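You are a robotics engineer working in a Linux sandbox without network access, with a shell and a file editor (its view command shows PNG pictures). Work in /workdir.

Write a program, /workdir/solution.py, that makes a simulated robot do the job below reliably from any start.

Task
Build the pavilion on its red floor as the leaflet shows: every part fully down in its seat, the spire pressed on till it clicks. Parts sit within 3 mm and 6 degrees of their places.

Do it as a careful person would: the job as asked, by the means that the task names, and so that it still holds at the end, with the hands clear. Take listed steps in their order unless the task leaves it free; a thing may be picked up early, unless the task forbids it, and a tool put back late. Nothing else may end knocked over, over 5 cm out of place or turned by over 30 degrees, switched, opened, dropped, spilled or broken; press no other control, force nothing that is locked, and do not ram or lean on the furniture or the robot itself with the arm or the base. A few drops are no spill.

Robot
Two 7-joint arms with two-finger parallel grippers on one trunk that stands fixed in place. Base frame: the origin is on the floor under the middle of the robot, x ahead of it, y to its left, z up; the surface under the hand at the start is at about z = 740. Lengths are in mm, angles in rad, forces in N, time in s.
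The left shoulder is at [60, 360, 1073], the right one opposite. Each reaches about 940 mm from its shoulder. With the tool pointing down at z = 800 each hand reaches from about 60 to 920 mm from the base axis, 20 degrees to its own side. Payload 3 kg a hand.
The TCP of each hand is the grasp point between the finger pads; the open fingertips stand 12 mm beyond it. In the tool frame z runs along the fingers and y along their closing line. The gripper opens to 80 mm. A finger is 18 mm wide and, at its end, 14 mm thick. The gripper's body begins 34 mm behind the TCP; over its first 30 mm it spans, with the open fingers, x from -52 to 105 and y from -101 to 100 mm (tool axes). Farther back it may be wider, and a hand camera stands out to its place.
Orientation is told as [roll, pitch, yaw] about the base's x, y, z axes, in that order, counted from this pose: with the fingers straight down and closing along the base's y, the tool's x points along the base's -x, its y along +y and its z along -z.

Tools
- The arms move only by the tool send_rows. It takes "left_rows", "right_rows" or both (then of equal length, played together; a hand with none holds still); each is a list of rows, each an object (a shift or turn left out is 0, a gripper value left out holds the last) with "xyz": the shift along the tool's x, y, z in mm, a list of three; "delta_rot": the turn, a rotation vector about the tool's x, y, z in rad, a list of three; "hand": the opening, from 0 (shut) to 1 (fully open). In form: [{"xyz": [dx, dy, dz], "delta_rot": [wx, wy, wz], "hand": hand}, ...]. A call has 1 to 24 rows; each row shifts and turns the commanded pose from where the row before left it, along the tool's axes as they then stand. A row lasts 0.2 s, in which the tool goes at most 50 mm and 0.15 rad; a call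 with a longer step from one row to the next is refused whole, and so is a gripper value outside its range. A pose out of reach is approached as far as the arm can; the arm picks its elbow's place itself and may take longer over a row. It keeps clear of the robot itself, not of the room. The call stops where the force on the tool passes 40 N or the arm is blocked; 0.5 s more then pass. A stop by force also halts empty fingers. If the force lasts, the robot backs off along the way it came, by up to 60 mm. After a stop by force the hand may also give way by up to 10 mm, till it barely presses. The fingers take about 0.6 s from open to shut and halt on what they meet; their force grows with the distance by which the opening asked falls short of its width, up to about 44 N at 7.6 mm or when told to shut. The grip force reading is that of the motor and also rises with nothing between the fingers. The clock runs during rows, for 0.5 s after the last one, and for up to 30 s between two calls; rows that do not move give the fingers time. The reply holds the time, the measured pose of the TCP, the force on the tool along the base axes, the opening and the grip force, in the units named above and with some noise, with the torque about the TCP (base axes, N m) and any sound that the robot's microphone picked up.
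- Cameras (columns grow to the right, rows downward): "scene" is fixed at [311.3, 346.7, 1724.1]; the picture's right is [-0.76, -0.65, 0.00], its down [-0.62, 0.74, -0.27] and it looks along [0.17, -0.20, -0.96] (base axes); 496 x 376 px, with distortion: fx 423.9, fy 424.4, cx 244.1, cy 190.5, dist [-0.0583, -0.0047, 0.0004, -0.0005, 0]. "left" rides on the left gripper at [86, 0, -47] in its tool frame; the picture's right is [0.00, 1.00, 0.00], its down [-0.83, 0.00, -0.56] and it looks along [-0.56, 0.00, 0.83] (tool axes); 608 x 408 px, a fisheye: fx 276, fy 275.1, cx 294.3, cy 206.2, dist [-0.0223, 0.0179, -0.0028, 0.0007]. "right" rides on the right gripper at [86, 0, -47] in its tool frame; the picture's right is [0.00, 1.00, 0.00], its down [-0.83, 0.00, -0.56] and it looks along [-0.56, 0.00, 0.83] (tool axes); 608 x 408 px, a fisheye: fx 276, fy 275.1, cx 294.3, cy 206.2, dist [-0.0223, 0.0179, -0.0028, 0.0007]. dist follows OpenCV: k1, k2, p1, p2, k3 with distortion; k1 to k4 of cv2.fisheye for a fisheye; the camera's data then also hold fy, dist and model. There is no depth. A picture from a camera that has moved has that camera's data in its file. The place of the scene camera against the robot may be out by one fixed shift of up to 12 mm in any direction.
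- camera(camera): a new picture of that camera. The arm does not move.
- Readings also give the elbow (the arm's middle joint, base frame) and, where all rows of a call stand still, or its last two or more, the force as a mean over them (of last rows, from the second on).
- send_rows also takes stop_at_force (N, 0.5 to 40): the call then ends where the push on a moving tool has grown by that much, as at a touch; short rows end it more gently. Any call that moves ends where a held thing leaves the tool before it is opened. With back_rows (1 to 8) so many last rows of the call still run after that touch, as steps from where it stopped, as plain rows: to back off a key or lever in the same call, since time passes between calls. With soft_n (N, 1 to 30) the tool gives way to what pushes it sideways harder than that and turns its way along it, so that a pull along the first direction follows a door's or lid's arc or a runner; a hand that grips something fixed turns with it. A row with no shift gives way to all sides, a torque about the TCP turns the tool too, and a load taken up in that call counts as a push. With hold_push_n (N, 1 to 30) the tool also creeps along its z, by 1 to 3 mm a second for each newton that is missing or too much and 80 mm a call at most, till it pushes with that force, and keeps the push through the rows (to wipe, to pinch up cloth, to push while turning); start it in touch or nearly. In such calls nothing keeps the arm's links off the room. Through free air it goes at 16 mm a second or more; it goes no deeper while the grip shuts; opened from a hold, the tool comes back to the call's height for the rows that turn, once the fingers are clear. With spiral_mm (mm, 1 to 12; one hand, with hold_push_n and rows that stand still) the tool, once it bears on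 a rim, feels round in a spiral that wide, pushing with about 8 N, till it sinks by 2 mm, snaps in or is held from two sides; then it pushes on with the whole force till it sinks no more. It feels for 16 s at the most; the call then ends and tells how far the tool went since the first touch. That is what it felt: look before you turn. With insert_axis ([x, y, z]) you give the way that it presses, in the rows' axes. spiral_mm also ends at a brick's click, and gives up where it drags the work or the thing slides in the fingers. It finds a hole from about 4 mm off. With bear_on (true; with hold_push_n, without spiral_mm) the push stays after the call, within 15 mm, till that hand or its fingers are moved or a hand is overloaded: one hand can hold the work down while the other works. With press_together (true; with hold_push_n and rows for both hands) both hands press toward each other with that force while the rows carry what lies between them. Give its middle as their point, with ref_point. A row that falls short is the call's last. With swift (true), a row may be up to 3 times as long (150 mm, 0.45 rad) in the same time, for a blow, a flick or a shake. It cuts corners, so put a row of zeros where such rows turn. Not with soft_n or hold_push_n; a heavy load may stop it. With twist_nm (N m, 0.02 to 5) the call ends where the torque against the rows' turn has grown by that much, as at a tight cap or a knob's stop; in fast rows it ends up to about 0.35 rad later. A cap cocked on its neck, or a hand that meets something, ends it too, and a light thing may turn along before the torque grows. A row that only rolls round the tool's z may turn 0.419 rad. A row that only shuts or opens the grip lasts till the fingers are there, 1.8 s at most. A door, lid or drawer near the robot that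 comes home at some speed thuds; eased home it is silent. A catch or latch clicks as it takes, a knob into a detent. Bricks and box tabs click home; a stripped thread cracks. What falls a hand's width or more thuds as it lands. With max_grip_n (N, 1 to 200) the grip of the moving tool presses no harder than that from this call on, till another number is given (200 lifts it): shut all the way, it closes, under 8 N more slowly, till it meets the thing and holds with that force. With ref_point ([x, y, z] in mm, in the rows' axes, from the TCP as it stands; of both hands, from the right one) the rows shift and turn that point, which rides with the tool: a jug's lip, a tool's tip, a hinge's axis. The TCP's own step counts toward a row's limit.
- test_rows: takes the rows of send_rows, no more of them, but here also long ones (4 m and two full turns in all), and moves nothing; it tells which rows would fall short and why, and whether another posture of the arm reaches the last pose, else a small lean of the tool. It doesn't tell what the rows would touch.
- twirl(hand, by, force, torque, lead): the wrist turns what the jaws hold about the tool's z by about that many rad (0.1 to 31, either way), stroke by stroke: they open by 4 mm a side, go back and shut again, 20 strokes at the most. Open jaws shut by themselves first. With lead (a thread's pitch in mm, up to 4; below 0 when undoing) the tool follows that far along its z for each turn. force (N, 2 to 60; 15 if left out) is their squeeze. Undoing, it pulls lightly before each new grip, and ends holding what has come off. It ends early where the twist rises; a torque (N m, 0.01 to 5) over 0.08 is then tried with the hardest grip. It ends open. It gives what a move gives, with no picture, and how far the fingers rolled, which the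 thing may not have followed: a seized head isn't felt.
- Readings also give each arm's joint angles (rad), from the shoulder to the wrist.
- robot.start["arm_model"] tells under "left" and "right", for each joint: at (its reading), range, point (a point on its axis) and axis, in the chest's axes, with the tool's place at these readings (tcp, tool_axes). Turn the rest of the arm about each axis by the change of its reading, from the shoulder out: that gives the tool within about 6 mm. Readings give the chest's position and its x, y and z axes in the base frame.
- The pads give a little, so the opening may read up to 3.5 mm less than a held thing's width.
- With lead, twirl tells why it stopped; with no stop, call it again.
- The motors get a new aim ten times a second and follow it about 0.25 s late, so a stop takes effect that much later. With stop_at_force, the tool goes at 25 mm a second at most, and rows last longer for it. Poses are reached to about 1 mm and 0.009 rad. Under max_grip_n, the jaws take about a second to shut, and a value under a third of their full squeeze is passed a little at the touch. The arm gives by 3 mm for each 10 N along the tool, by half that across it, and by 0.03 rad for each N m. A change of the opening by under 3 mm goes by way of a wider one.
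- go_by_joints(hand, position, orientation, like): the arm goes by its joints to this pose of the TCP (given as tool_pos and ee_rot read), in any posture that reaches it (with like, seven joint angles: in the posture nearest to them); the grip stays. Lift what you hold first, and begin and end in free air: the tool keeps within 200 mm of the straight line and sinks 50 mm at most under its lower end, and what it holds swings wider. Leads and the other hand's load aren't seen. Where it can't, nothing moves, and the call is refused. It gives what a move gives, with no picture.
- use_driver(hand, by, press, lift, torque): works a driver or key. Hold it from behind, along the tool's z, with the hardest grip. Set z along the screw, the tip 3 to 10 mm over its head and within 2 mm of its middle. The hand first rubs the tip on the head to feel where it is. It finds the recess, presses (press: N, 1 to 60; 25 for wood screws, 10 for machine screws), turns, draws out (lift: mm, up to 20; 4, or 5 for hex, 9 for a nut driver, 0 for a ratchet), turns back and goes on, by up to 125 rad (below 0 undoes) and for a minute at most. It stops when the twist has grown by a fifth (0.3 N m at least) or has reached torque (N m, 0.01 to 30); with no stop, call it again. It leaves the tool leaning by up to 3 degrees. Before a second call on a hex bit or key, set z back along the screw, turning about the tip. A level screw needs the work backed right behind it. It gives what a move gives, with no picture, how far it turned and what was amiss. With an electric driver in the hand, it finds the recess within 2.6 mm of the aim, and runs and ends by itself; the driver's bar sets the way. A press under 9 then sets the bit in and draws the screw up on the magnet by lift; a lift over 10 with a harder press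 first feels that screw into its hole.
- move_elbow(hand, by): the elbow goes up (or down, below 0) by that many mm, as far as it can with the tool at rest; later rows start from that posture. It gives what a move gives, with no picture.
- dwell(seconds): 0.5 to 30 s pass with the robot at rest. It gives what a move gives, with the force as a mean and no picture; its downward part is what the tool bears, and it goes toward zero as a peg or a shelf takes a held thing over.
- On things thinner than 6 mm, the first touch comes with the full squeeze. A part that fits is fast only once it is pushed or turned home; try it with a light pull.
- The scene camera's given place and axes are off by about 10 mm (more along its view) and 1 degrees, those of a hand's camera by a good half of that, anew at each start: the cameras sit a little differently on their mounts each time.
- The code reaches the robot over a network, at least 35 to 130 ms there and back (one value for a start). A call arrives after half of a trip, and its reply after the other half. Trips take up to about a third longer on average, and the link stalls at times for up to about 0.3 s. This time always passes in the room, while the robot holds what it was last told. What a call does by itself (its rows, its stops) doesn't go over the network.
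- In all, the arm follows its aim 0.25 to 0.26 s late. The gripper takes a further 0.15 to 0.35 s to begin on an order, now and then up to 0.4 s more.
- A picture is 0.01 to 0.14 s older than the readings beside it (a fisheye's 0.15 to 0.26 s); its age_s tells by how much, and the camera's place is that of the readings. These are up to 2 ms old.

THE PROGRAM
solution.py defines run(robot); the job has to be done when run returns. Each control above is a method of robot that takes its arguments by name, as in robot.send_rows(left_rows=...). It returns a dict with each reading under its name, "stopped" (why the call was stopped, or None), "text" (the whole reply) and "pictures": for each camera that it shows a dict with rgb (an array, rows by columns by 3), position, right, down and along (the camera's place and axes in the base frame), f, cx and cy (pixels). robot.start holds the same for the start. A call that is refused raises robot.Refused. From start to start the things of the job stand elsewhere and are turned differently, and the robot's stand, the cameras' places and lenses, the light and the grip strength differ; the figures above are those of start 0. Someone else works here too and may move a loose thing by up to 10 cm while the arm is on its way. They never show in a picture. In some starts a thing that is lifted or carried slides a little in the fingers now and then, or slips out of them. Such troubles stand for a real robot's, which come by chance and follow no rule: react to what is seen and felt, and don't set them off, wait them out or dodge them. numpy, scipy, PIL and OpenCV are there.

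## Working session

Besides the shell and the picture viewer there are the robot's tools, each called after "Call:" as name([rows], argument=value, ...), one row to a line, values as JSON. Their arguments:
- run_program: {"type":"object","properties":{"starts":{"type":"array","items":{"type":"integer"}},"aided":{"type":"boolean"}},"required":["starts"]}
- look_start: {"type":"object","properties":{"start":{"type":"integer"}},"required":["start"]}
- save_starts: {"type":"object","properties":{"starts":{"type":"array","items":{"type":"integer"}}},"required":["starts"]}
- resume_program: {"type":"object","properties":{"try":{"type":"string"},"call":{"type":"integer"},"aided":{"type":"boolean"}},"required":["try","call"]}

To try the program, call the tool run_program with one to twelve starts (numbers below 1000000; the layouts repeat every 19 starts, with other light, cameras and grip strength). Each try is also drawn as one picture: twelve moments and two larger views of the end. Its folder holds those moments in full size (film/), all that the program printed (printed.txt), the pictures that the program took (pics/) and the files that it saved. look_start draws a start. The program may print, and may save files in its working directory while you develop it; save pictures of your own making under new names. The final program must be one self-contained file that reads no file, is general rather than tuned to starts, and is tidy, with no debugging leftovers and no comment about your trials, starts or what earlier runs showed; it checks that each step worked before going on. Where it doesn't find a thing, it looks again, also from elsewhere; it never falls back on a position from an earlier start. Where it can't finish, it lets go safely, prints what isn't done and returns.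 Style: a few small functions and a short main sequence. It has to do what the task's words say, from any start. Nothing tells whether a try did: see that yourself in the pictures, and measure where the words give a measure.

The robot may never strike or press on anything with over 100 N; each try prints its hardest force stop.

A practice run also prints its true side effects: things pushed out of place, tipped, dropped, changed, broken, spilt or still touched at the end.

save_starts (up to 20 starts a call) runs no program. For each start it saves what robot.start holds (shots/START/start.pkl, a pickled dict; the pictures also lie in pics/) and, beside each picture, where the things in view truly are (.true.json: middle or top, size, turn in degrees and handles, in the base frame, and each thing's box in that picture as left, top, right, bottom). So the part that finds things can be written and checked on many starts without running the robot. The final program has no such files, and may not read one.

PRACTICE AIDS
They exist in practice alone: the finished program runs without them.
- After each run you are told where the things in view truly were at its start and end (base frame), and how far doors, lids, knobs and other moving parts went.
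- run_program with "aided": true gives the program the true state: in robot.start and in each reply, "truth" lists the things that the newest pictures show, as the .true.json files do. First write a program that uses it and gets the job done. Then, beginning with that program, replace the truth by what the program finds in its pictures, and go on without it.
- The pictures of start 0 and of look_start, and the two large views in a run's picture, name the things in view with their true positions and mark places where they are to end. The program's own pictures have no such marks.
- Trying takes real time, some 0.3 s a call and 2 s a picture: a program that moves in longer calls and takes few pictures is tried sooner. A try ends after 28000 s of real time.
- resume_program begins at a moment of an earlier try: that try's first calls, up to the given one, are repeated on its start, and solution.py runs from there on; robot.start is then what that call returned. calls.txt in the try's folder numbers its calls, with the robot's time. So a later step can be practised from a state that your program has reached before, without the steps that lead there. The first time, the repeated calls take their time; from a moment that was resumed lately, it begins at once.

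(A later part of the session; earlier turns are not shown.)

```bash
cd /workdir && cat src/e_arm.py src/f_site.py src/g_seek.py
```

```text
# ---------------------------------------------------------------- the arm

DOWN = pose(turn=(0, np.pi, 0))


def hand_pose(x, y, z, yaw=0., pitch=0.):
    """The tool pointing down; a positive pitch lifts the camera's side of the hand."""
    return upright(x, y, z, yaw) @ pose(turn=(0, pitch, 0)) @ DOWN


class Arm:
    """One arm. `pose` is where its tool is; `aim` is where it was sent, round which it lands with some scatter."""

    def __init__(self, robot, side):
        self.robot, self.side, self.mount, self.tint = robot, side, np.eye(4), np.ones(3)
        model, chest = robot.start["arm_model"][side], np.array(robot.start["chest position"])
        self.rest, self.limits = np.array(model["at"]), np.array(model["range"]).T + [[.08], [-.08]]
        self.limits[0, 3] = .62  # keeps the elbow bent
        self.pivots, self.axes = model["point"] + chest, unit(np.array(model["axis"]))
        self.rest_pose = pose(model["tcp"] + chest, Rotation.from_matrix(model["tool_axes"]).inv().as_rotvec())
        self.clicked = False
        self.read(robot.start)
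        self.aim, self.looks = self.pose, 0

    def read(self, reply):
        """Takes in a reply; returns why the call was stopped, if it was."""
        place, angles, self.opening, self.joints, self.force = (
            np.array(reply[f"{self.side}_{name}"], float)
            for name in ("tool_pos", "ee_rot", "gripper_width", "joint angles", "contact_force"))
        self.pose = pose(place, Rotation.from_euler("xyz", angles).as_rotvec()) @ DOWN
        self.clicked |= bool(re.search("heard:.*(snap|click)", reply["text"]))
        if reply["stopped"]:
            self.aim, self.looks = self.pose, 0
        return reply["stopped"]

    def forward(self, joints):
        """The tool's pose, and each joint's place and axis."""
        R, shift, pivots, axes = np.eye(3), np.zeros(3), [], []
        turns = Rotation.from_rotvec(self.axes * (joints - self.rest)[:, None]).as_matrix()
        for turn, pivot, axis in zip(turns, self.pivots, self.axes):
            pivots.append(R @ pivot + shift)
            axes.append(R @ axis)
            R, shift = R @ turn, R @ (pivot - turn @ pivot) + shift
        return np.vstack([np.c_[R, shift], [0, 0, 0, 1]]) @ self.rest_pose, np.array(pivots), np.array(axes)

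    def solve(self, goal):
        """Joint angles for a tool pose with the elbow straight up, or None."""
        bearing = np.arctan2(*(goal[:3, 3] - self.pivots[0])[1::-1])
        roll = np.arctan2(-goal[0, 1], goal[1, 1]) - bearing
        joints = np.array([-bearing, .3, 0, 1.9, 0, 1, (roll + .8 + np.pi) % (2 * np.pi) - .8 - np.pi])
        for _ in range(15):
            tool, pivots, axes = self.forward(joints)
            miss = np.r_[goal[:3, 3] - tool[:3, 3], 300 * turn_of(goal @ inv(tool))]
            if np.linalg.norm(miss) < .3:
                return joints
            slopes = np.c_[np.cross(axes, tool[:3, 3] - pivots), 300 * axes] * (np.arange(7) != 2)[:, None]
            step = np.linalg.solve(slopes @ slopes.T + 50 * np.eye(7), slopes @ miss)
            joints = np.clip(joints + step / max(1, 2 * abs(step).max()), *self.limits)
        return None

    def send(self, rows, **options):
        for first in range(0, len(rows), 24):
            stopped = self.read(self.robot.send_rows(**{f"{self.side}_rows": rows[first:first + 24]}, **options))
            if stopped:
                return stopped
        return None

    def move(self, goal, step=30., **options):
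        """Moves the tool straight to a pose, by `step` a row."""
        change, self.aim = inv(self.aim) @ goal, goal
        turn = turn_of(change)
        count = int(1 + max(np.linalg.norm(change[:3, 3]) / step, np.linalg.norm(turn) / .12))
        return self.send([dict(xyz=(change[:3, 3] @ pose(turn=turn * k / count)[:3, :3] / count).tolist(),
                               delta_rot=(turn / count).tolist()) for k in range(count)], **options)

    def swing(self, goal):
        """Moves to a pose by the joints, or straight where that is refused."""
        angles = Rotation.from_matrix((goal @ DOWN)[:3, :3]).as_euler("xyz")
        try:
            reply = self.robot.go_by_joints(hand=self.side, position=goal[:3, 3].tolist(),
                                            orientation=angles.tolist(), like=self.solve(goal).tolist())
        except self.robot.Refused:
            return self.move(goal)
        self.aim, self.looks = goal, 2
        return self.read(reply)

    def open(self, width):
        self.send([dict(hand=min(width / 80, 1))])

    def close(self, force):
        self.send([dict(hand=0)], max_grip_n=force)
        self.send([{}] * 2)

    def look(self):
        time.sleep(.4)  # pictures lag behind the readings
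        view = View(self.robot.camera(camera=self.side)["pictures"][self.side], self.opening, self.mount, self.tint)
        self.pose, self.looks = view.tool, self.looks + 1
        self.aim = pose((self.aim[:3, 3] - self.pose[:3, 3]) * (1 - 1 / min(self.looks, 4))) @ self.pose
        return view


def box_points(half_x, half_y, low, high, x=0., y=0.):
    """Points over a box's surface."""
    bounds = np.array([(x - half_x, x + half_x), (y - half_y, y + half_y), (low, high)], float)
    grid = np.array(list(product(*(np.linspace(a, b, int((b - a) / 17) + 2) for a, b in bounds))))
    return grid[(grid[:, :, None] == bounds).any((1, 2))]


HAND = np.vstack([box_points(22, 101, -45, -34), box_points(32, 103, -110, -48), box_points(12, 22, -80, -34, -41),
                  box_points(30, 20, -80, -34, 77), box_points(46, 46, -250, -115)])


@cache
def hand_points(opening):
    fingers = [box_points(half_x, half_y, low, high, y=side * (opening / 2 + half_y))
               for side in (-1, 1) for half_x, half_y, low, high in ((9.5, 7.5, -8, 12), (12, 14, -34, -20))]
    return np.vstack([HAND, *fingers])


def depths(box, points):
    """How far each point lies outside a box; below 0 it lies inside."""
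    local = abs((points - box.pose[:3, 3]) @ box.pose[:3, :3])
    if box.round:
        local[:, 0], local[:, 1] = np.hypot(local[:, 0], local[:, 1]), 0
    outside = local - box.half
    return np.linalg.norm(outside.clip(0), axis=1) + outside.max(1).clip(max=0)


def gaps(boxes, points, radii=0.):
    """How far the points, or balls round them, stay from each box."""
    return np.array([(depths(box, points) - radii).min() for box in boxes])


# ---------------------------------------------------------------- the site

LEAST_GAP = 1.5
BLOCKED = 100  # the least effort of a pose that the arm cannot take
SURVEY = [hand_pose(480, y, 1080, 0, .2) for y in (300, 100, -100)] + [hand_pose(560, 330, 1050, 1.2, .1)]
SECOND_LOOK = [hand_pose(640, 250, 1060), hand_pose(640, 0, 1060), hand_pose(450, -50, 1060, -1.2, .3),
               hand_pose(420, 200, 1060, 0, .55)]


class Trouble(Exception):
    """A step has not worked out."""


@dataclass(eq=False)
class Thing:
    kind: Kind
    place: np.ndarray  # its pose on its support
    support: object = None  # another thing or the arm
    first: np.ndarray = None  # its pose at the outset
    home: np.ndarray = None  # its pose before it was last picked up
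    width: float = 0  # between the fingers
    tried: tuple = ()  # the grips that it was picked up with

    @property
    def pose(self):
        return self.place if self.support is None else self.support.pose @ self.place

    @property
    def base(self):
        return self.support.base if isinstance(self.support, Thing) else self

    @property
    def boxes(self):
        return [Box(self.pose @ upright(z=(low + high) / 2), (x, y, (high - low) / 2), not self.kind.turns)
                for x, y, low, high in self.kind.boxes]

    @property
    def points(self):
        return carry(self.pose, np.vstack([box_points(*box) for box in self.kind.boxes]))

    @property
    def toppled(self):
        return tilt_of(self.pose) > .1

    @property
    def bottom(self):
        return carry(self.pose, self.kind.shape.edges[:, :3])[:, 2].min()

    def put(self, T, support):
        self.place, self.support = T if support is None else inv(support.pose) @ T, support


class Site:
    """The things on the table, and the arm that works among them."""

    def __init__(self, robot):
        self.arm, self.table, self.fixed = Arm(robot, "left"), TABLE, []
        self.things = [Thing(kind, upright()) for kind in (FLOOR, BLOCK, URN, ROOF, DOME, SPIRE)]
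        self.floor, self.block = self.things[:2]
        self.things += [Thing(kind, upright(x, y, 8), self.block)
                        for kind, y in ((RAILING, -85), (PILLAR, 0), (PILLAR, 110)) for x in (-36, 36)]

    def on(self, support):
        return [thing for thing in self.things if thing.support is support]

    def obstacles(self, *ignored):
        return self.fixed + [box for thing in self.things
                             if thing not in ignored and thing.support is not self.arm for box in thing.boxes]

    def hiders(self, *ignored):
        return [(thing.kind.shape, thing.pose) for thing in self.things if thing not in ignored]

    def clearance(self, thing):
        """How far a thing on the table stands from the others."""
        others = [other for other in self.on(None) if other is not thing]
        return min(gaps(self.fixed[1:] + [other.boxes[0] for other in others], thing.points).min(),
                   *(gaps(thing.boxes, other.points).min() for other in others))

    def room(self, joints, points, boxes):
        """How far the elbow, the wrist and points on the hand stay from each box."""
        tool, pivots, _ = self.arm.forward(joints)
        return np.minimum(gaps(boxes, carry(tool, points)), gaps(boxes, pivots[3:5], np.array([125, 85])))

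    def effort(self, tool, opening, boxes):
        """How cramped a pose is, with the way down to it."""
        points, tools = hand_points(opening), (tool, raised(tool, 100))
        gap = gaps(boxes, carry(tool, points))
        if gap.min() > LEAST_GAP:
            postures = [self.arm.solve(T) for T in tools]
            if any(joints is None for joints in postures):
                return 10 * BLOCKED
            gap = np.minimum(*(self.room(joints, points, boxes) for joints in postures))
        return np.exp(-gap / 6).sum() if gap.min() > LEAST_GAP else BLOCKED + 10 * (LEAST_GAP - gap.min())

    def travel(self, goal):
        """Takes the hand and its load through free air, by the shortest way with room."""
        def aside(T, height, inward):
            place = np.minimum(T[:3, 3], (680, 350, np.inf)) if inward else T[:3, 3]
            return pose((*place[:2], max(place[2], height)), turn_of(T))

        def merit(stops):
            postures = [arm.joints] + [arm.solve(T) for T in stops]
            if any(joints is None for joints in postures):
                return -np.inf
            way = np.vstack([np.linspace(a, b, 2 + int(abs(b - a).max() / .06))[1:]
                             for a, b in zip(postures, postures[1:])])
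            gap = np.array([self.room(joints, points, boxes).min() for joints in way])
            return -np.exp((20 - gap) / 8).sum() - len(stops) - len(way) / 20

        arm, boxes, routes = self.arm, self.obstacles(), []
        points = np.vstack([hand_points(round(float(arm.opening))),
                            *(carry(inv(arm.pose), load.points) for load in self.on(arm))])
        for rise, inward in product((0, 60, 130, 220), (False, True)):
            height = min(arm.pose[2, 3], goal[2, 3]) + rise
            stops = [aside(arm.pose, height, False), aside(arm.pose, height, inward),
                     aside(goal, height, inward), aside(goal, height, False), goal]
            routes.append([b for a, b in zip([arm.pose] + stops, stops) if abs(a - b).max() > 1e-6])
        merits = [merit(stops) for stops in routes]
        if max(merits) < -300:
            raise Trouble("no free way")
        for T in routes[np.argmax(merits)]:
            if arm.swing(T) and distance(arm.pose, T) > 5:
                raise Trouble("the arm was stopped on its way")

    def look_from(self, T):
        self.travel(T)
        return self.arm.look()

    def look_round(self, point, count=3):
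        """Views of a point from several sides."""
        views, boxes = [], self.obstacles()
        for yaw, pitch in ((1.3, 0), (0, 0), (-1.57, 0), (-.5, .35), (.7, .5), (-1, .6), (-2.5, .4)):
            hand = hand_pose(0, 0, 0, yaw, pitch)
            poses = (pose(point - carry(hand @ LENS, (0, 0, away))) @ hand for away in (250, 300))
            free = next((T for T in poses if self.effort(T, 80, boxes) < .5), None)
            if free is not None and len(views) < count:
                views.append(self.look_from(free))
        return views

    def spot(self, view, thing):
        """Measures a thing near where it should be; tells whether it is there."""
        spread = 6, 6, 0, 0, 0, .1 * (thing.kind.turns > 0 or thing.toppled)
        T, fit = locate(view, thing.kind.shape, thing.pose, spread, pose(thing.pose[:3, 3]), self.hiders(thing))
        if fit > SURE:
            thing.put(T, thing.support)
        return fit > SURE

    def find(self, views, thing):
        """Looks for a thing, with all that stands on it, all over the table."""
        family = [other for other in self.things if other.base is thing]
        marker = max((t for t in family if t.kind.colour == thing.kind.colour), key=lambda t: t.pose[2, 3])
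        shape, height = Shape(), self.table + marker.pose[2, 3] - thing.pose[2, 3]
        for other in family:
            shape.add(other.kind.shape, inv(marker.pose) @ other.pose)
        hiders = self.hiders(*family)
        T, fit = refine(views, shape, marker.pose, [3, 3, 0, 0, 0, .03], marker.pose, hiders)
        if fit < SURE + .1:
            others = self.obstacles(*family)
            T, fit = max([(T, fit)] + [found for found in candidates(views, marker.kind, shape, height, hiders)
                                       if gaps(others, carry(found[0], [(0, 0, 10)])).min() > 0], key=FIT)
        if fit > SURE:
            thing.place = T @ inv(marker.pose) @ thing.place
        return fit > SURE

    def survey(self, views, *ignored):
        """Finds all that stands on the table; what it misses it looks for from elsewhere, and returns if in vain."""
        missing = [thing for thing in self.on(None) if thing not in ignored and not self.find(views, thing)]
        if missing:
            views = [self.look_from(T) for T in SECOND_LOOK]
        return [thing for thing in missing if not self.find(views, thing)]

    def overview(self):
        return [self.look_from(T) for T in SURVEY]

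    def calibrate(self, views):
        """Finds the camera's tint and mount, the table's height and the fixtures."""
        def sighting(view):
            fits = [locate(view, FLOOR.shape, guess, (20, 20, 20, 0, 0, .15)) for patch in
                    blobs(view, FLOOR, self.table) for guess in standing_guesses(FLOOR, patch, self.table)]
            return view, *max(fits, key=FIT, default=(None, 0))

        tint = table_tint(views, self.table)
        self.arm.tint = self.arm.tint * tint
        for view in views:
            view.rgb /= tint
        self.fixed = fixtures(views, self.table)
        seen = [sighting(view) for view in views]
        _, floor, fit = max(seen, key=itemgetter(2))
        if fit < SURE:
            raise Trouble("the floor is not in sight")
        seen += [sighting(view) for view in self.look_round(np.r_[floor[:2, 3], self.table + FLOOR_TOP], 4)]
        seen = [(view, T @ upright(yaw=np.pi * (T[:3, 0] @ floor[:3, 0] < 0))) for view, T, fit in seen if fit > .7]
        floor, fit = fit_mount(*zip(*seen)) if len(seen) > 3 else (None, 0)
        if fit < .75:
            raise Trouble("the views of the floor disagree")
        self.floor.place, self.table, self.arm.mount = floor, floor[2, 3], seen[0][0].mount
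        for view in views:
            view.mount = self.arm.mount
        self.fixed = fixtures(views, self.table)


# ---------------------------------------------------------------- finding a lost part


def colour_spots(site, views, part, points):
    """Clusters of the points at which the views agree on the part's colour and no known thing explains it."""
    kind, alike, votes = part.kind, Shape(), []
    for T, (x, y, z), _ in site.fixed[1:] * (kind.colour == WHITE) + [
            box for thing in site.things if thing is not part and thing.kind.colour == kind.colour
            for box in thing.boxes]:
        alike.box(x + 3, y + 3, -z - 3, z + 3, at=T)
    for view in views:
        mask = cv2.medianBlur(np.uint8(colours(view.rgb) == kind.colour), 3)
        votes.append(sample(cv2.dilate(mask, np.ones((3, 3))), view.project(points)) > 0)
    shared = sum(votes) > 1
    points, votes = points[shared], np.where(np.array(votes)[:, shared], 1, -1)
    for view, vote in zip(views, votes):
        eye = view.camera[:3, 3]
        behind = eye + (points - eye) * (site.table - eye[2]) / (points[:, 2:] - eye[2])
        vote *= view.shows(points, site.hiders(part)) & ~(alike.hides(behind, eye, 0) & (vote > 0))
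    free = np.all([depths(box, points) > 4 for box in site.obstacles(part)], 0)
    weights, spots = free * (votes.sum(0) - 1).clip(0) ** 2, []
    points, weights = points[weights > 0], weights[weights > 0]
    while len(points) > 3 and len(spots) < 4:
        density = [weights[near].sum() for near in cKDTree(points).query_ball_point(points, 10)]
        near = np.linalg.norm(points - points[np.argmax(density)], axis=1) < kind.size * .8
        spots.append(np.average(points[near], 0, weights[near]))
        points, weights = points[~near], weights[~near]
    return spots


def standing_fits(site, views, part, spot):
    """Fits of the part upright on each level that lies under a spot."""
    kind, hiders, fits = part.kind, site.hiders(part), []
    spread = (20, 20, 0, 0, 0, .2 * (kind.turns > 0))
    levels = {box.pose[2, 3] + box.half[2] for box in site.obstacles(part)[len(site.fixed):]
              if min(box.half[:2]) > 20 and depths(box, np.array([(*spot[:2], box.pose[2, 3])]))[0] < 15}
    for level, yaw in product(levels | {site.table}, np.arange(0, 2 * np.pi / (kind.turns or 24), .4)):
        guess = upright(*spot[:2], level, yaw)
        T, _ = search(views, kind.shape, guess, spread, guess, hiders)
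        fits.append(refine(views, kind.shape, T, spread, T, hiders))
    return fits


def toppled_fits(site, views, part, spot):
    """Fits of the part as it leans or lies at about a spot."""
    kind, frame, hiders, fits = part.kind, pose(spot), site.hiders(part), []
    middle = pose(-kind.shape.edges[kind.shape.edges[:, -1] == kind.colour, :3].mean(0))
    spread = np.r_[[7 + kind.size / 10] * 3, .25, .25, .25]
    guesses = [frame @ upright(yaw=heading) @ pose(turn=(0, tilt, 0)) @ upright(yaw=spin) @ middle
               for tilt, heading in product((.4, 1, 1.57, 2.05), np.arange(0, 6.2, .45))
               for spin in (0, np.pi / 2)[:1 + (kind is RAILING)]]
    rough = [search(views, kind.shape, guess, spread, frame, hiders, [(4, 1)]) for guess in guesses]
    for T, _ in sorted(rough, key=FIT)[-10:]:
        T, _ = search(views, kind.shape, T, .7 * spread, frame, hiders)
        T, _ = refine(views, kind.shape, T, spread, frame, hiders)
        T, fit = refine(views, kind.shape, T, spread, frame, hiders)
        points = carry(T, kind.shape.edges[:, :3])
        if points[:, 2].min() > site.table - 3 and gaps(site.obstacles(part), points).min() < 8:
            spin = 0 if kind.turns else np.arctan2(T[2, 1], T[2, 0])  # lays a round part's y level
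            fits.append((T @ upright(yaw=spin), fit - .08))
    return fits


def seek(site, part, views, likely):
    """Finds a part that was dropped or moved: at one of its likely poses, or near the way between them."""
    def at_likely(views):
        return [refine(views, part.kind.shape, T, (2, 2, 0, 0, 0, .03), T, site.hiders(part)) for T in likely]

    aside = cKDTree(np.linspace(likely[0][:2, 3], likely[-1][:2, 3], 20)).query(PLAN)[0]
    for reach in (130, 350):
        area = PLAN[aside < reach]
        points = np.array([np.c_[area, np.full(len(area), site.table + z)] for z in range(5, 200, 5)]).swapaxes(0, 1)
        spots = [carry(T, (0, 0, part.kind.height / 2)) for T, fit in at_likely(views) if fit > SURE]
        for spot in spots + colour_spots(site, views, part, points):
            close = site.look_round(spot)
            fits = at_likely(close) + standing_fits(site, close, part, spot) + toppled_fits(site, close, part, spot)
            T, fit = max(fits, key=FIT)
            if fit > SURE + .1:
                return part.put(T, None)
    raise Trouble(f"the {part.kind.name} is not to be found")
```

```bash
cd /workdir && cat src/h_job.py src/z_dev.py; cat dev/build.sh dev/ed.py
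```

```text
# ---------------------------------------------------------------- handling a part

PITCHES = np.arange(-10, 11) / 5
SQUEEZE, TOUCH = 18, 3
LEAN = .6  # from which the dome drops back onto its foot
NUDGES = ((0, 0), (0, 0), (.9, 0), (-.9, 0), (0, .8), (0, -.8), (1.8, 0), (-1.8, 0))


def grips(part, pitch):
    """Hand poses in a part's frame, with the palm clear of the part and the fingertips of what it rests on."""
    points, bottom, result = part.points, part.bottom, []
    for yaw in part.kind.grip_yaws:
        hand = part.pose @ hand_pose(0, 0, part.kind.grip_height, np.radians(yaw), pitch)
        hand = raised(hand, max(bottom + 3 - carry(hand, [(-9, 0, 12), (9, 0, 12)])[:, 2].min(), 0))
        back = min(carry(inv(hand), points)[:, 2].min() + 32, 0)
        if back > -5:
            result.append(inv(part.pose) @ hand @ pose((0, 0, back)))
    return result


def span(kind, grip):
    """The width of a part between the fingers; a railing may also be held by its ends."""
    return 70 if kind is RAILING and abs(grip[1, 1]) > .7 else kind.width


def turned(kind, seat):
    """All the poses in which a part fits a seat."""
    return [seat @ upright(yaw=yaw) for yaw in np.linspace(0, 2 * np.pi, kind.turns or 24, endpoint=False)]


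def choose_grip(site, part, goals):
    """The grip that leaves most room both where the part is and at one of its goals, and its effort."""
    def effort(hand, opening):
        key = opening, *(hand[:3, 1:] * (20, 20, .5)).round().flat
        if key not in known:
            known[key] = site.effort(hand, min(opening, 80), boxes)
        return known[key]

    kind, boxes, known, best = part.kind, site.obstacles(part), {}, (None, np.inf)
    for pitch in sorted(PITCHES, key=lambda p: abs(p - kind.grip_pitch)):
        for grip in grips(part, pitch):
            width = span(kind, grip)
            total = 3 * abs(pitch - kind.grip_pitch) + 2 * (width > kind.width)
            total += sum(abs(grip - other)[:3, :3].max() < .3 for other in part.tried)
            if total < best[1]:
                total += effort(part.pose @ grip, width + 20)
            if total < best[1]:
                best = min(best, (grip, total + min((effort(T @ grip, width + 8) for T in goals), default=np.inf)),
                           key=itemgetter(1))
    return best


def holds(arm, part):
    return part.support is arm and part.width - 9 < arm.opening < part.width + 3


def grasp(site, part, goals):
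    """Comes down on a part, watching that it stays where it is, and closes on it."""
    arm, name = site.arm, part.kind.name
    grip, effort = choose_grip(site, part, goals)
    if effort >= BLOCKED:
        raise Trouble(f"the hand has no room for the {name}")
    part.tried, part.width = part.tried + (grip,), span(part.kind, grip)
    above = part.points[:, 2].max() + 22 - (part.pose @ grip)[2, 3]
    arm.open(part.width + 20)
    site.travel(raised(part.pose @ grip, above + 40))
    for height, step in ((above, 10), (0, 4), (0, 1)):
        if not site.spot(arm.look(), part):
            raise Trouble(f"the {name} is not where it was")
        if arm.move(raised(part.pose @ grip, height), step, stop_at_force=TOUCH):
            raise Trouble(f"the hand met something on its way down to the {name}")
    arm.close(SQUEEZE)
    if not part.width - 9 < arm.opening < part.width + 3 or not site.spot(arm.look(), part):
        raise Trouble(f"the grip on the {name} failed")


def check_hold(site, view, part):
    """Checks that the part is still held, and follows it where it has slid or turned between the pads."""
    if not holds(site.arm, part):
        raise Trouble(f"the {part.kind.name} slipped out of the fingers")
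    shape, T, about = part.kind.shape, part.pose, (view.tool, site.hiders(part))
    _, unmoved = refine([view], shape, T, (.12, .5, .12, .004, .001, .01), *about)
    guesses = [raised(T, -slide) for slide in (0, 3, 6, 10, -3)] + [
        search([view], shape, T, spread, *about)[0] for spread in ((4, 0, 5, 0, .08, 0), (10, 0, 15, 0, .35, 0))]
    T, moved = max((refine([view], shape, guess, (2, .5, 2, .004, .05, .01), *about) for guess in guesses), key=FIT)
    if moved < SURE:
        raise Trouble(f"the {part.kind.name} does not show in the hand")
    if moved > unmoved + .1:
        part.put(T, site.arm)


def pick(site, part, goals):
    arm = site.arm
    grasp(site, part, goals)
    part.home, arm.clicked = part.pose, False
    part.put(part.pose, arm)
    arm.move(raised(arm.aim, 20), 5)
    arm.move(raised(arm.aim, 40), 15)
    check_hold(site, arm.look(), part)


def bring(site, part, goals, height):
    """Carries the held part to a height over the goal at which the hand has most room. Returns its index."""
    arm, boxes = site.arm, site.obstacles()
    hands = [goal @ inv(part.place) for goal in goals]
    efforts = [site.effort(hand, min(part.width + 8, 80), boxes) + abs(hand - arm.pose)[:3, :3].max() / 50
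               for hand in hands]
    if min(efforts, default=BLOCKED) >= BLOCKED:
        raise Trouble(f"the hand has no room to put the {part.kind.name} down")
    site.travel(raised(hands[np.argmin(efforts)], height))
    return np.argmin(efforts)


def misfit(part, goal):
    """How far a part is from a pose: sideways, upward and by its turn."""
    change = inv(goal) @ part.pose
    return np.linalg.norm(change[:2, 3]), change[2, 3], np.linalg.norm(turn_of(change)[:3 if part.kind.turns else 2])


def line_up(site, part, support, seat, height, nudge=(0, 0)):
    """Looks at the held part and its support, and brings the part to a height over its seat."""
    arm = site.arm
    view = arm.look()
    check_hold(site, view, part)
    if not site.spot(view, support) and part.kind is not ROOF:
        raise Trouble(f"the {support.kind.name} is not where it was")
    goal = raised(support.pose @ seat, height)
    hand = goal @ inv(part.place) if misfit(part, goal)[2] > .015 else arm.aim
    shift = (goal - hand @ part.place)[:3, 3] + nudge[0] * np.cross(hand[:3, 1], UP) + nudge[1] * hand[:3, 1]
    if arm.move(pose(shift) @ hand, 8, stop_at_force=2 * TOUCH):
        raise Trouble(f"the {part.kind.name} met something over its seat")


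def insert(site, part, support, seat):
    """Feels for the opening of the seat and lowers the held part to its bottom. Returns its place there."""
    arm, kind = site.arm, part.kind
    seat = turned(kind, seat)[bring(site, part, turned(kind, support.pose @ seat), kind.depth + 50)]
    for gap in (15, 4):
        line_up(site, part, support, seat, kind.depth + gap)
    for nudge in NUDGES:
        line_up(site, part, support, seat, kind.depth + 3, nudge)
        over = arm.aim
        stopped = arm.move(raised(over, -5.5), 6, stop_at_force=4 * TOUCH)
        if not stopped and arm.force[2] < TOUCH:
            touched = arm.move(raised(over, -kind.depth - 8), 1.5, stop_at_force=TOUCH + 1)
            if touched and misfit(part, support.pose @ seat)[1] < 3:
                return seat
        arm.move(over, 6)
    raise Trouble(f"the {kind.name} does not go into its seat")


def press_home(arm):
    """Presses harder and harder till a click has been heard."""
    for force in (8, 14, 22):
        arm.move(raised(arm.aim, -9), .7, stop_at_force=force)
        if arm.clicked:
            return
    raise Trouble("the spire does not click")


def release(site, part):
    """Opens the fingers and lifts them clear of the part."""
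    arm = site.arm
    arm.open(part.width + 8)
    arm.move(raised(arm.aim, part.points[:, 2].max() + 40 - arm.pose[2, 3]), 12)


def free_places(site, part, tilt=0.):
    """Poses of a part, leaning by `tilt`, on clear patches of the table between the places where things stood."""
    def rank(xy):
        return -min(gaps(others, np.array([(*xy, site.table)])).min(), 110), np.linalg.norm(xy - part.pose[:2, 3])

    others, kind = site.obstacles(part)[1:], part.kind
    righting = unit(np.cross(UP, part.pose[:3, 2])) * (tilt - tilt_of(part.pose))
    lean = pose(turn=righting) @ pose(turn=turn_of(part.pose)) @ upright(z=-kind.height / 2)
    model = Thing(kind, raised(lean, site.table - min(Thing(kind, lean).bottom, lean[2, 3])))
    patches = {tuple((a.first + b.first)[:2, 3] / 2) for a, b in product(site.things[:6], repeat=2)}
    moves = [upright(*xy, 0, yaw) for xy in sorted(patches, key=rank)[:4] for yaw in np.arange(12) * np.pi / 6]
    return [move @ model.pose for move in moves if gaps(others, carry(move, model.points)).min() > 15]


def set_down(site, part, places):
    """Puts the held part down at one of the places."""
    arm = site.arm
    place = places[bring(site, part, places, 40)]
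    check_hold(site, arm.look(), part)
    arm.move(raised(place, 8) @ inv(part.place), 8, stop_at_force=2 * TOUCH)
    arm.move(raised(arm.aim, -20), 1.5, stop_at_force=TOUCH)
    part.home = pose((*(part.pose - place)[:2, 3], 0)) @ place
    part.put(part.home, None)
    release(site, part)


def next_goals(site, part, seats):
    """Where to take a part: to its seat, or first to a better stand or a roomier place on the table."""
    def first_within_reach():
        ways = [free_places(site, part)] * int(part.toppled) + [seats]
        ways += [free_places(site, part, LEAN)] * int(part.toppled and part.kind is DOME)
        return next((goals for goals in ways if choose_grip(site, part, goals)[1] < BLOCKED), None)

    def will_do(T):
        place, part.place = part.place, part.place @ inv(part.pose) @ T
        goals, part.place = first_within_reach(), place
        return goals and choose_grip(site, part, [T])[1] < BLOCKED

    goals = first_within_reach()
    if not goals and choose_grip(site, part, [part.pose])[1] < BLOCKED:
        goals = next(([T] for T in free_places(site, part, tilt_of(part.pose))[::2] if will_do(T)), None)
    return goals or seats


def sits(part, support, seat):
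    errors = [misfit(part, support.pose @ T) for T in turned(part.kind, seat)]
    return any(aside < 2.8 and abs(up) < 2 and turn < .1 for aside, up, turn in errors)


def install(site, part, support, seat):
    """Takes a part to its seat and checks that it sits there; or takes it to where it can be gripped better."""
    arm = site.arm
    if part.support is not arm:
        seats = turned(part.kind, support.pose @ seat)
        goals = next_goals(site, part, seats)
        pick(site, part, goals)
        if goals is not seats:
            return set_down(site, part, goals)
    seat = insert(site, part, support, seat)
    if part.kind is SPIRE:
        press_home(arm)
    part.place, part.support = seat, support
    release(site, part)
    if not site.spot(arm.look(), part) or not sits(part, support, seat):
        raise Trouble(f"the {part.kind.name} does not sit right")


# ---------------------------------------------------------------- making room

CRAMPED, MOST_SHIFT = 4, 37


def handle(site, base):
    """The low part in the floor or the block that is best to drag it by, if one can be gripped."""
    efforts = {part: choose_grip(site, part, [part.pose])[1] for part in site.on(base) if part.kind in (URN, RAILING)}
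    return min((part for part in efforts if efforts[part] < BLOCKED), key=efforts.get, default=None)


def plan_room(site, jobs):
    """Small shifts of the floor and the block that leave the hand room for the jobs."""
    def strain(shifts):
        for base, place, shift in zip(bases, places, shifts):
            base.place = pose(shift) @ place
        if any(shift.any() and distance(base.pose, base.first) > MOST_SHIFT for base, shift in zip(bases, shifts)):
            return np.inf
        crowding = sum(1 + np.linalg.norm(shift) / 25 + np.exp(-site.clearance(base) / 3 + 1)
                       for base, shift in zip(bases, shifts) if shift.any())
        return crowding + sum(choose_grip(site, part, turned(part.kind, support.pose @ seat))[1]
                              for part, support, seat in jobs)

    bases = [base for base in (site.floor, site.block) if handle(site, base)]
    places, shifts = [base.place for base in bases], np.zeros((len(bases), 3))
    steps = [np.outer(which, (*step, 0)) for which in product((0, 1), repeat=len(bases)) if any(which)
             for length in (10, 28) for step in ring(8, length)]
    least = strain(shifts)
    while steps and least > CRAMPED:
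        best, lesser = min(((s, strain(s)) for s in shifts + steps), key=itemgetter(1))
        if lesser >= least:
            break
        shifts, least = best, lesser
    strain(0 * shifts)
    return [(base, shift) for base, shift in zip(bases, shifts) if shift.any()]


def drag(site, base, shift):
    """Slides the floor or the block over the table by a part that stands in it."""
    arm, part = site.arm, handle(site, base)
    if part:
        grasp(site, part, [pose(shift) @ part.pose])
        before, part.tried = arm.pose, ()
        arm.move(pose(shift) @ arm.aim, 3, stop_at_force=15)
        base.place = pose((*(arm.pose - before)[:2, 3], 0)) @ base.place
        release(site, part)


def make_room(site, jobs):
    for _ in range(3):
        shifts = jobs and not site.on(site.arm) and plan_room(site, jobs)
        if not shifts:
            return
        for base, shift in shifts:
            drag(site, base, shift)
        site.survey(site.overview())


# ---------------------------------------------------------------- the job

ATTEMPTS = 8
STEPS = [(URN, FLOOR, [upright(z=13)]),
         (RAILING, FLOOR, [upright(x, 0, 13) for x in (-PITCH, PITCH)]),
         (PILLAR, FLOOR, [upright(x, y, 13) for x, y in CORNERS]),
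         (ROOF, FLOOR, [upright(z=128)]),
         (DOME, ROOF, [upright(z=34.2)]),
         (SPIRE, DOME, [upright(z=50.6)])]


def prepare(site, idle):
    """Parks the other arm, calibrates the camera and finds everything. Returns the jobs in their order."""
    idle.move(hand_pose(*idle.pose[:2, 3], 1100))
    idle.move(hand_pose(300, -480, 1100), 45)
    site.arm.move(hand_pose(site.arm.pose[0, 3], min(site.arm.pose[1, 3], 350), 1080))
    for poses in (SURVEY, SURVEY + SECOND_LOOK, SURVEY):
        try:
            views = [site.look_from(T) for T in poses]
            site.calibrate(views)
            for thing in site.survey(views):
                raise Trouble(f"the {thing.kind.name} is not in sight")
            break
        except Trouble as trouble:
            print("Trouble:", trouble)
    else:
        raise Trouble("the parts were not all found")
    for thing in site.things:
        thing.first = thing.home = thing.pose
    by_kind = sorted(site.things, key=lambda thing: thing.pose[1, 3])
    return [(part, support, seat) for kind, support_kind, seats in STEPS
            for support in by_kind if support.kind is support_kind
            for part, seat in zip((thing for thing in by_kind if thing.kind is kind), seats)]


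def withdraw(site):
    """Lifts the hand out of the work, opening it first unless it holds a part."""
    arm = site.arm
    if not any(holds(arm, load) for load in site.on(arm)):
        for load in site.on(arm):
            load.put(load.home, None)
        arm.open(arm.opening + 12)
    arm.move(raised(arm.aim, np.clip(site.table + 260 - arm.pose[2, 3], 30, 200)), 10, stop_at_force=20)


def recover(site, part, support, seat, regrip):
    """Finds out how things stand after a trouble."""
    withdraw(site)
    views = site.overview()
    site.survey(views, part)
    if holds(site.arm, part):
        return set_down(site, part, free_places(site, part)) if regrip else None
    was_on, was_at = part.support, part.pose
    part.put(part.home, None)
    seek(site, part, views, [part.home, was_at, support.pose @ seat])
    if sits(part, support, seat):
        part.put(part.pose, support)
    elif distance(part.pose, was_at) < 5 and was_on is not support:
        part.put(part.pose, was_on)


def persist(site, jobs):
    """Does the first of the jobs, anew after each trouble."""
    def done():
        return part.support is support and (part.kind is not SPIRE or site.arm.clicked)

    part, support, seat = jobs[0]
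    for attempt in range(ATTEMPTS):
        try:
            if attempt:
                recover(site, part, support, seat, regrip=attempt % 2 == 0)
            if not done():
                make_room(site, [job for job in jobs if job[0].kind is RAILING is part.kind])
                install(site, part, support, seat)
            if done():
                return
        except Trouble as trouble:
            print("Trouble:", trouble)
    raise Trouble(f"the {part.kind.name} and what follows it are not in place")


def give_up(site):
    """Leaves the hand empty and out of the work."""
    withdraw(site)
    for load in site.on(site.arm):
        try:
            set_down(site, load, free_places(site, load))
        except Trouble:
            site.arm.move(raised(site.arm.aim, site.table - load.bottom), 4, stop_at_force=TOUCH)
            load.put(load.pose, None)
            release(site, load)


def run(robot):
    site = Site(robot)
    try:
        jobs = prepare(site, Arm(robot, "right"))
        for done in range(len(jobs)):
            persist(site, jobs[done:])
        print("The pavilion is built.")
    except Trouble as trouble:
        print("Not done:", trouble)
        give_up(site)




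# ================================================================ dev logging
import pickle
np.set_printoptions(precision=1, suppress=True, linewidth=200)
_S = dict(n=0, t=0, site=None)
def _six(T): return '[%.1f %.1f %.1f|%.1f %.1f %.1f]' % (*T[:3, 3], *np.degrees(turn_of(T)))
_L, _Q = [], []
def _log(*a): _L.append(' '.join(map(str, ('%4.0f' % _S['t'], *a))))
def _done():
    pickle.dump(_Q, open('q.pkl', 'wb'))
    open('log.txt', 'w').write('\n'.join(_L) + '\n'); print('END', _S['t'], _S['calls'])
def _wrap(owner, name, after):
    old = owner[name] if isinstance(owner, dict) else getattr(owner, name)
    def new(*a, **k):
        r = old(*a, **k); after(r, *a, **k); return r
    if isinstance(owner, dict): owner[name] = new
    else: setattr(owner, name, new)
def _read(r, arm, reply):
    _S['t'] = reply['time_s']
    extra = [l for l in reply['text'].split('\n') if l and not l.startswith(('left', 'right', 'chest', 'time_s', 'stops so', 'stopped', 'hardest press'))]
    if extra or r: _log('  REPLY', re.sub(r'.*?: ', '', str(r))[:34], extra, 'F', arm.force, 'w', arm.opening)
_wrap(Arm, 'read', _read)
_vinit = View.__init__
def _vnew(self, picture, opening, mount=np.eye(4), tint=(1, 1, 1)):
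    _vinit(self, picture, opening, mount, tint); _S['n'] += 1; self.n = _S['n']
    ok, png = cv2.imencode('.png', picture['rgb'])
    s = _S['site']
    state = dict(call=_S['calls'], table=s.table, fixed=[tuple(b) for b in s.fixed], mount=s.arm.mount, tint=s.arm.tint, start=_S['start'],
                 seen=[(t.width, t.first, t.home) for t in s.things], things=[(t.kind.name, t.place, 'arm' if t.support is s.arm else t.support and s.things.index(t.support)) for t in s.things])
    pickle.dump(dict(picture, rgb=png, w=float(opening), mount=mount, tint=tint, state=state, things=[(t.kind.name, t.pose, t.support is s.arm) for t in s.things]), open('v%03d.pkl' % self.n, 'wb'))
View.__init__ = _vnew
_wrap(Site, '__init__', lambda r, s, robot: _S.update(site=s))
_wrap(globals(), 'locate', lambda r, *a, **k: _S.update(last=r))
_spot = Site.spot
def _spot2(self, view, thing, *a, **k):
    T0 = thing.pose; r = _spot(self, view, thing, *a, **k); T, fit = _S['last']
    held = thing.support is self.arm
    F = self.arm.pose if held else pose(T0[:3, 3])
    d = np.r_[F[:3, :3].T @ (T[:3, 3] - T0[:3, 3]), np.degrees(F[:3, :3].T @ turn_of(T @ inv(T0)))]
    _log('  v%d' % view.n, 'held' if held else 'spot', thing.kind.name, '%.2f' % fit, 'd', d, '' if held else T[:3, 3])
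    return r
Site.spot = _spot2
_wrap(Site, 'find', lambda r, s, v, t: _log('find', t.kind.name, r, _six(t.pose)))
_wrap(globals(), 'fit_mount', lambda r, v, s: _log('mount', len(v), '%.2f' % r[1], _six(r[0]), _six(v[0].mount)))
_grasp = grasp
def grasp(site, p, goals):
    r, e = choose_grip(site, p, goals)
    if r is not None: _log('GRIP', p.kind.name, '%.1f' % e, 'at', p.pose[:3, 3], 'tilt %.0f' % np.degrees(tilt_of(p.pose)), 'h', r[:3, 3], 'yaw,pitch', np.degrees(Rotation.from_matrix((p.pose @ r @ DOWN)[:3, :3]).as_euler('xyz'))[::-1])
    _grasp(site, p, goals)
_wrap(globals(), 'seek', lambda r, s, p, *a: _log('SEEK', p.kind.name, p.pose[:3, 3], 'tilt %.0f' % np.degrees(tilt_of(p.pose))))
_wrap(globals(), 'colour_spots', lambda r, *a: _log('  spots', [x.round().tolist() for x in r]))
for _n in ('standing_fits', 'toppled_fits'): _wrap(globals(), _n, lambda r, s, v, p, spot, _n=_n: _log('  ', _n, [x.n for x in v], *[('%.2f' % f, _six(T)) for T, f in sorted(r, key=FIT)[-1:]]))
_wrap(globals(), 'set_down', lambda r, s, p, *a: _log('SET DOWN', p.pose[:3, 3]))
_wrap(globals(), 'plan_room', lambda r, s, j: _log('ROOM', [(b.kind.name, x) for b, x in r]))
_wrap(globals(), 'misfit', lambda r, p, g: p.support is _S['site'].arm and _log('  misfit %.2f %.1f %.3f' % r, (p.pose[:2, 3] - g[:2, 3]) @ _S['site'].arm.pose[:2, :2]))
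_wrap(Arm, 'close', lambda r, a, f: _log('  closed', a.opening, a.force))
_wrap(Arm, 'swing', lambda r, a, g: _log('  swing', g[:3, 3], 'err %.1f' % distance(a.pose, g)))
_wrap(Trouble, '__init__', lambda r, s, *a: _log('TROUBLE', *a))
_check = check_hold
def check_hold(site, view, part):
    P = part.place; _check(site, view, part); r = part.place
    _log('  v%d held' % view.n, part.kind.name, *(('SLID', r[:3, 3] - P[:3, 3], np.degrees(turn_of(r @ inv(P)))) if r is not P else ()))
def _moved(r, arm, goal, step=30, **k):
    if k.get('stop_at_force') == 12: _log('  PROBE', 'F', arm.force, (arm.pose[:3, 3] - goal[:3, 3]) @ arm.pose[:3, :3])
_wrap(Arm, 'move', _moved)


class _Proxy:
    def __init__(s, robot):
        s._r, s.start, s.Refused = robot, robot.start, robot.Refused
    def __getattr__(s, name):
        def call(**k):
            try: r = getattr(s._r, name)(**k)
            except s.Refused as e:
                _log('  REFUSED', name, e, np.round(k.get('like', 0), 2).tolist(), np.round(_S['site'].arm.joints, 2).tolist()); raise
            _S['calls'] += 1
            if 'left_elbow' in r and name != 'camera':
                q = np.array(r['left_joint angles']); _Q.append((r['time_s'], name, q, r['left_elbow'], k.get('like')))
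            return r
        return call
_run, _S['calls'] = run, 0
def run(robot):
    _S['start'] = {k: v for k, v in robot.start.items() if k != 'pictures'}
    try: _run(_Proxy(robot))
    finally: _done()
def _jobs(site):
    by = sorted(site.things, key=lambda t: t.first[1, 3])
    return [(p, s, q) for k, sk, seats in STEPS for s in by if s.kind is sk for p, q in zip((t for t in by if t.kind is k), seats)]
def _restore(robot, state):
    robot = _Proxy(robot); robot.start = _S['start'] = state['start']; _S['calls'] = state['call']
    s = Site(robot); s.table, s.fixed, s.arm.mount, s.arm.tint = state['table'], [Box(*b) for b in state['fixed']], state['mount'], state['tint']
    for t, (name, place, support) in zip(s.things, state['things']):
        t.place, t.support = place, s.arm if support == 'arm' else None if support is None else s.things[support]
    for t, (width, first, home) in zip(s.things, state['seen']): t.width, t.first, t.home = width or 0, first, home if isinstance(home, np.ndarray) else t.pose
    s.arm.send([{}]); s.arm.aim = s.arm.pose
    return s
#!/bin/bash
cd /workdir; if [ "$1" = final ]; then cat src/[a-y]*_*.py > solution.py; else cat src/[a-z]*_*.py > solution.py; fi; python3 -c "import ast;ast.parse(open('/workdir/solution.py').read())"; wc -l solution.py
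def sub(f,a,b):
    f='/workdir/src/'+f if '/' not in f else f
    s=open(f).read(); assert s.count(a)==1,(f,s.count(a),a); open(f,'w').write(s.replace(a,b))
def between(f,a,b,new):
    f='/workdir/src/'+f; s=open(f).read(); i=s.index(a); j=s.index(b,i); open(f,'w').write(s[:i]+new+s[j:])
```

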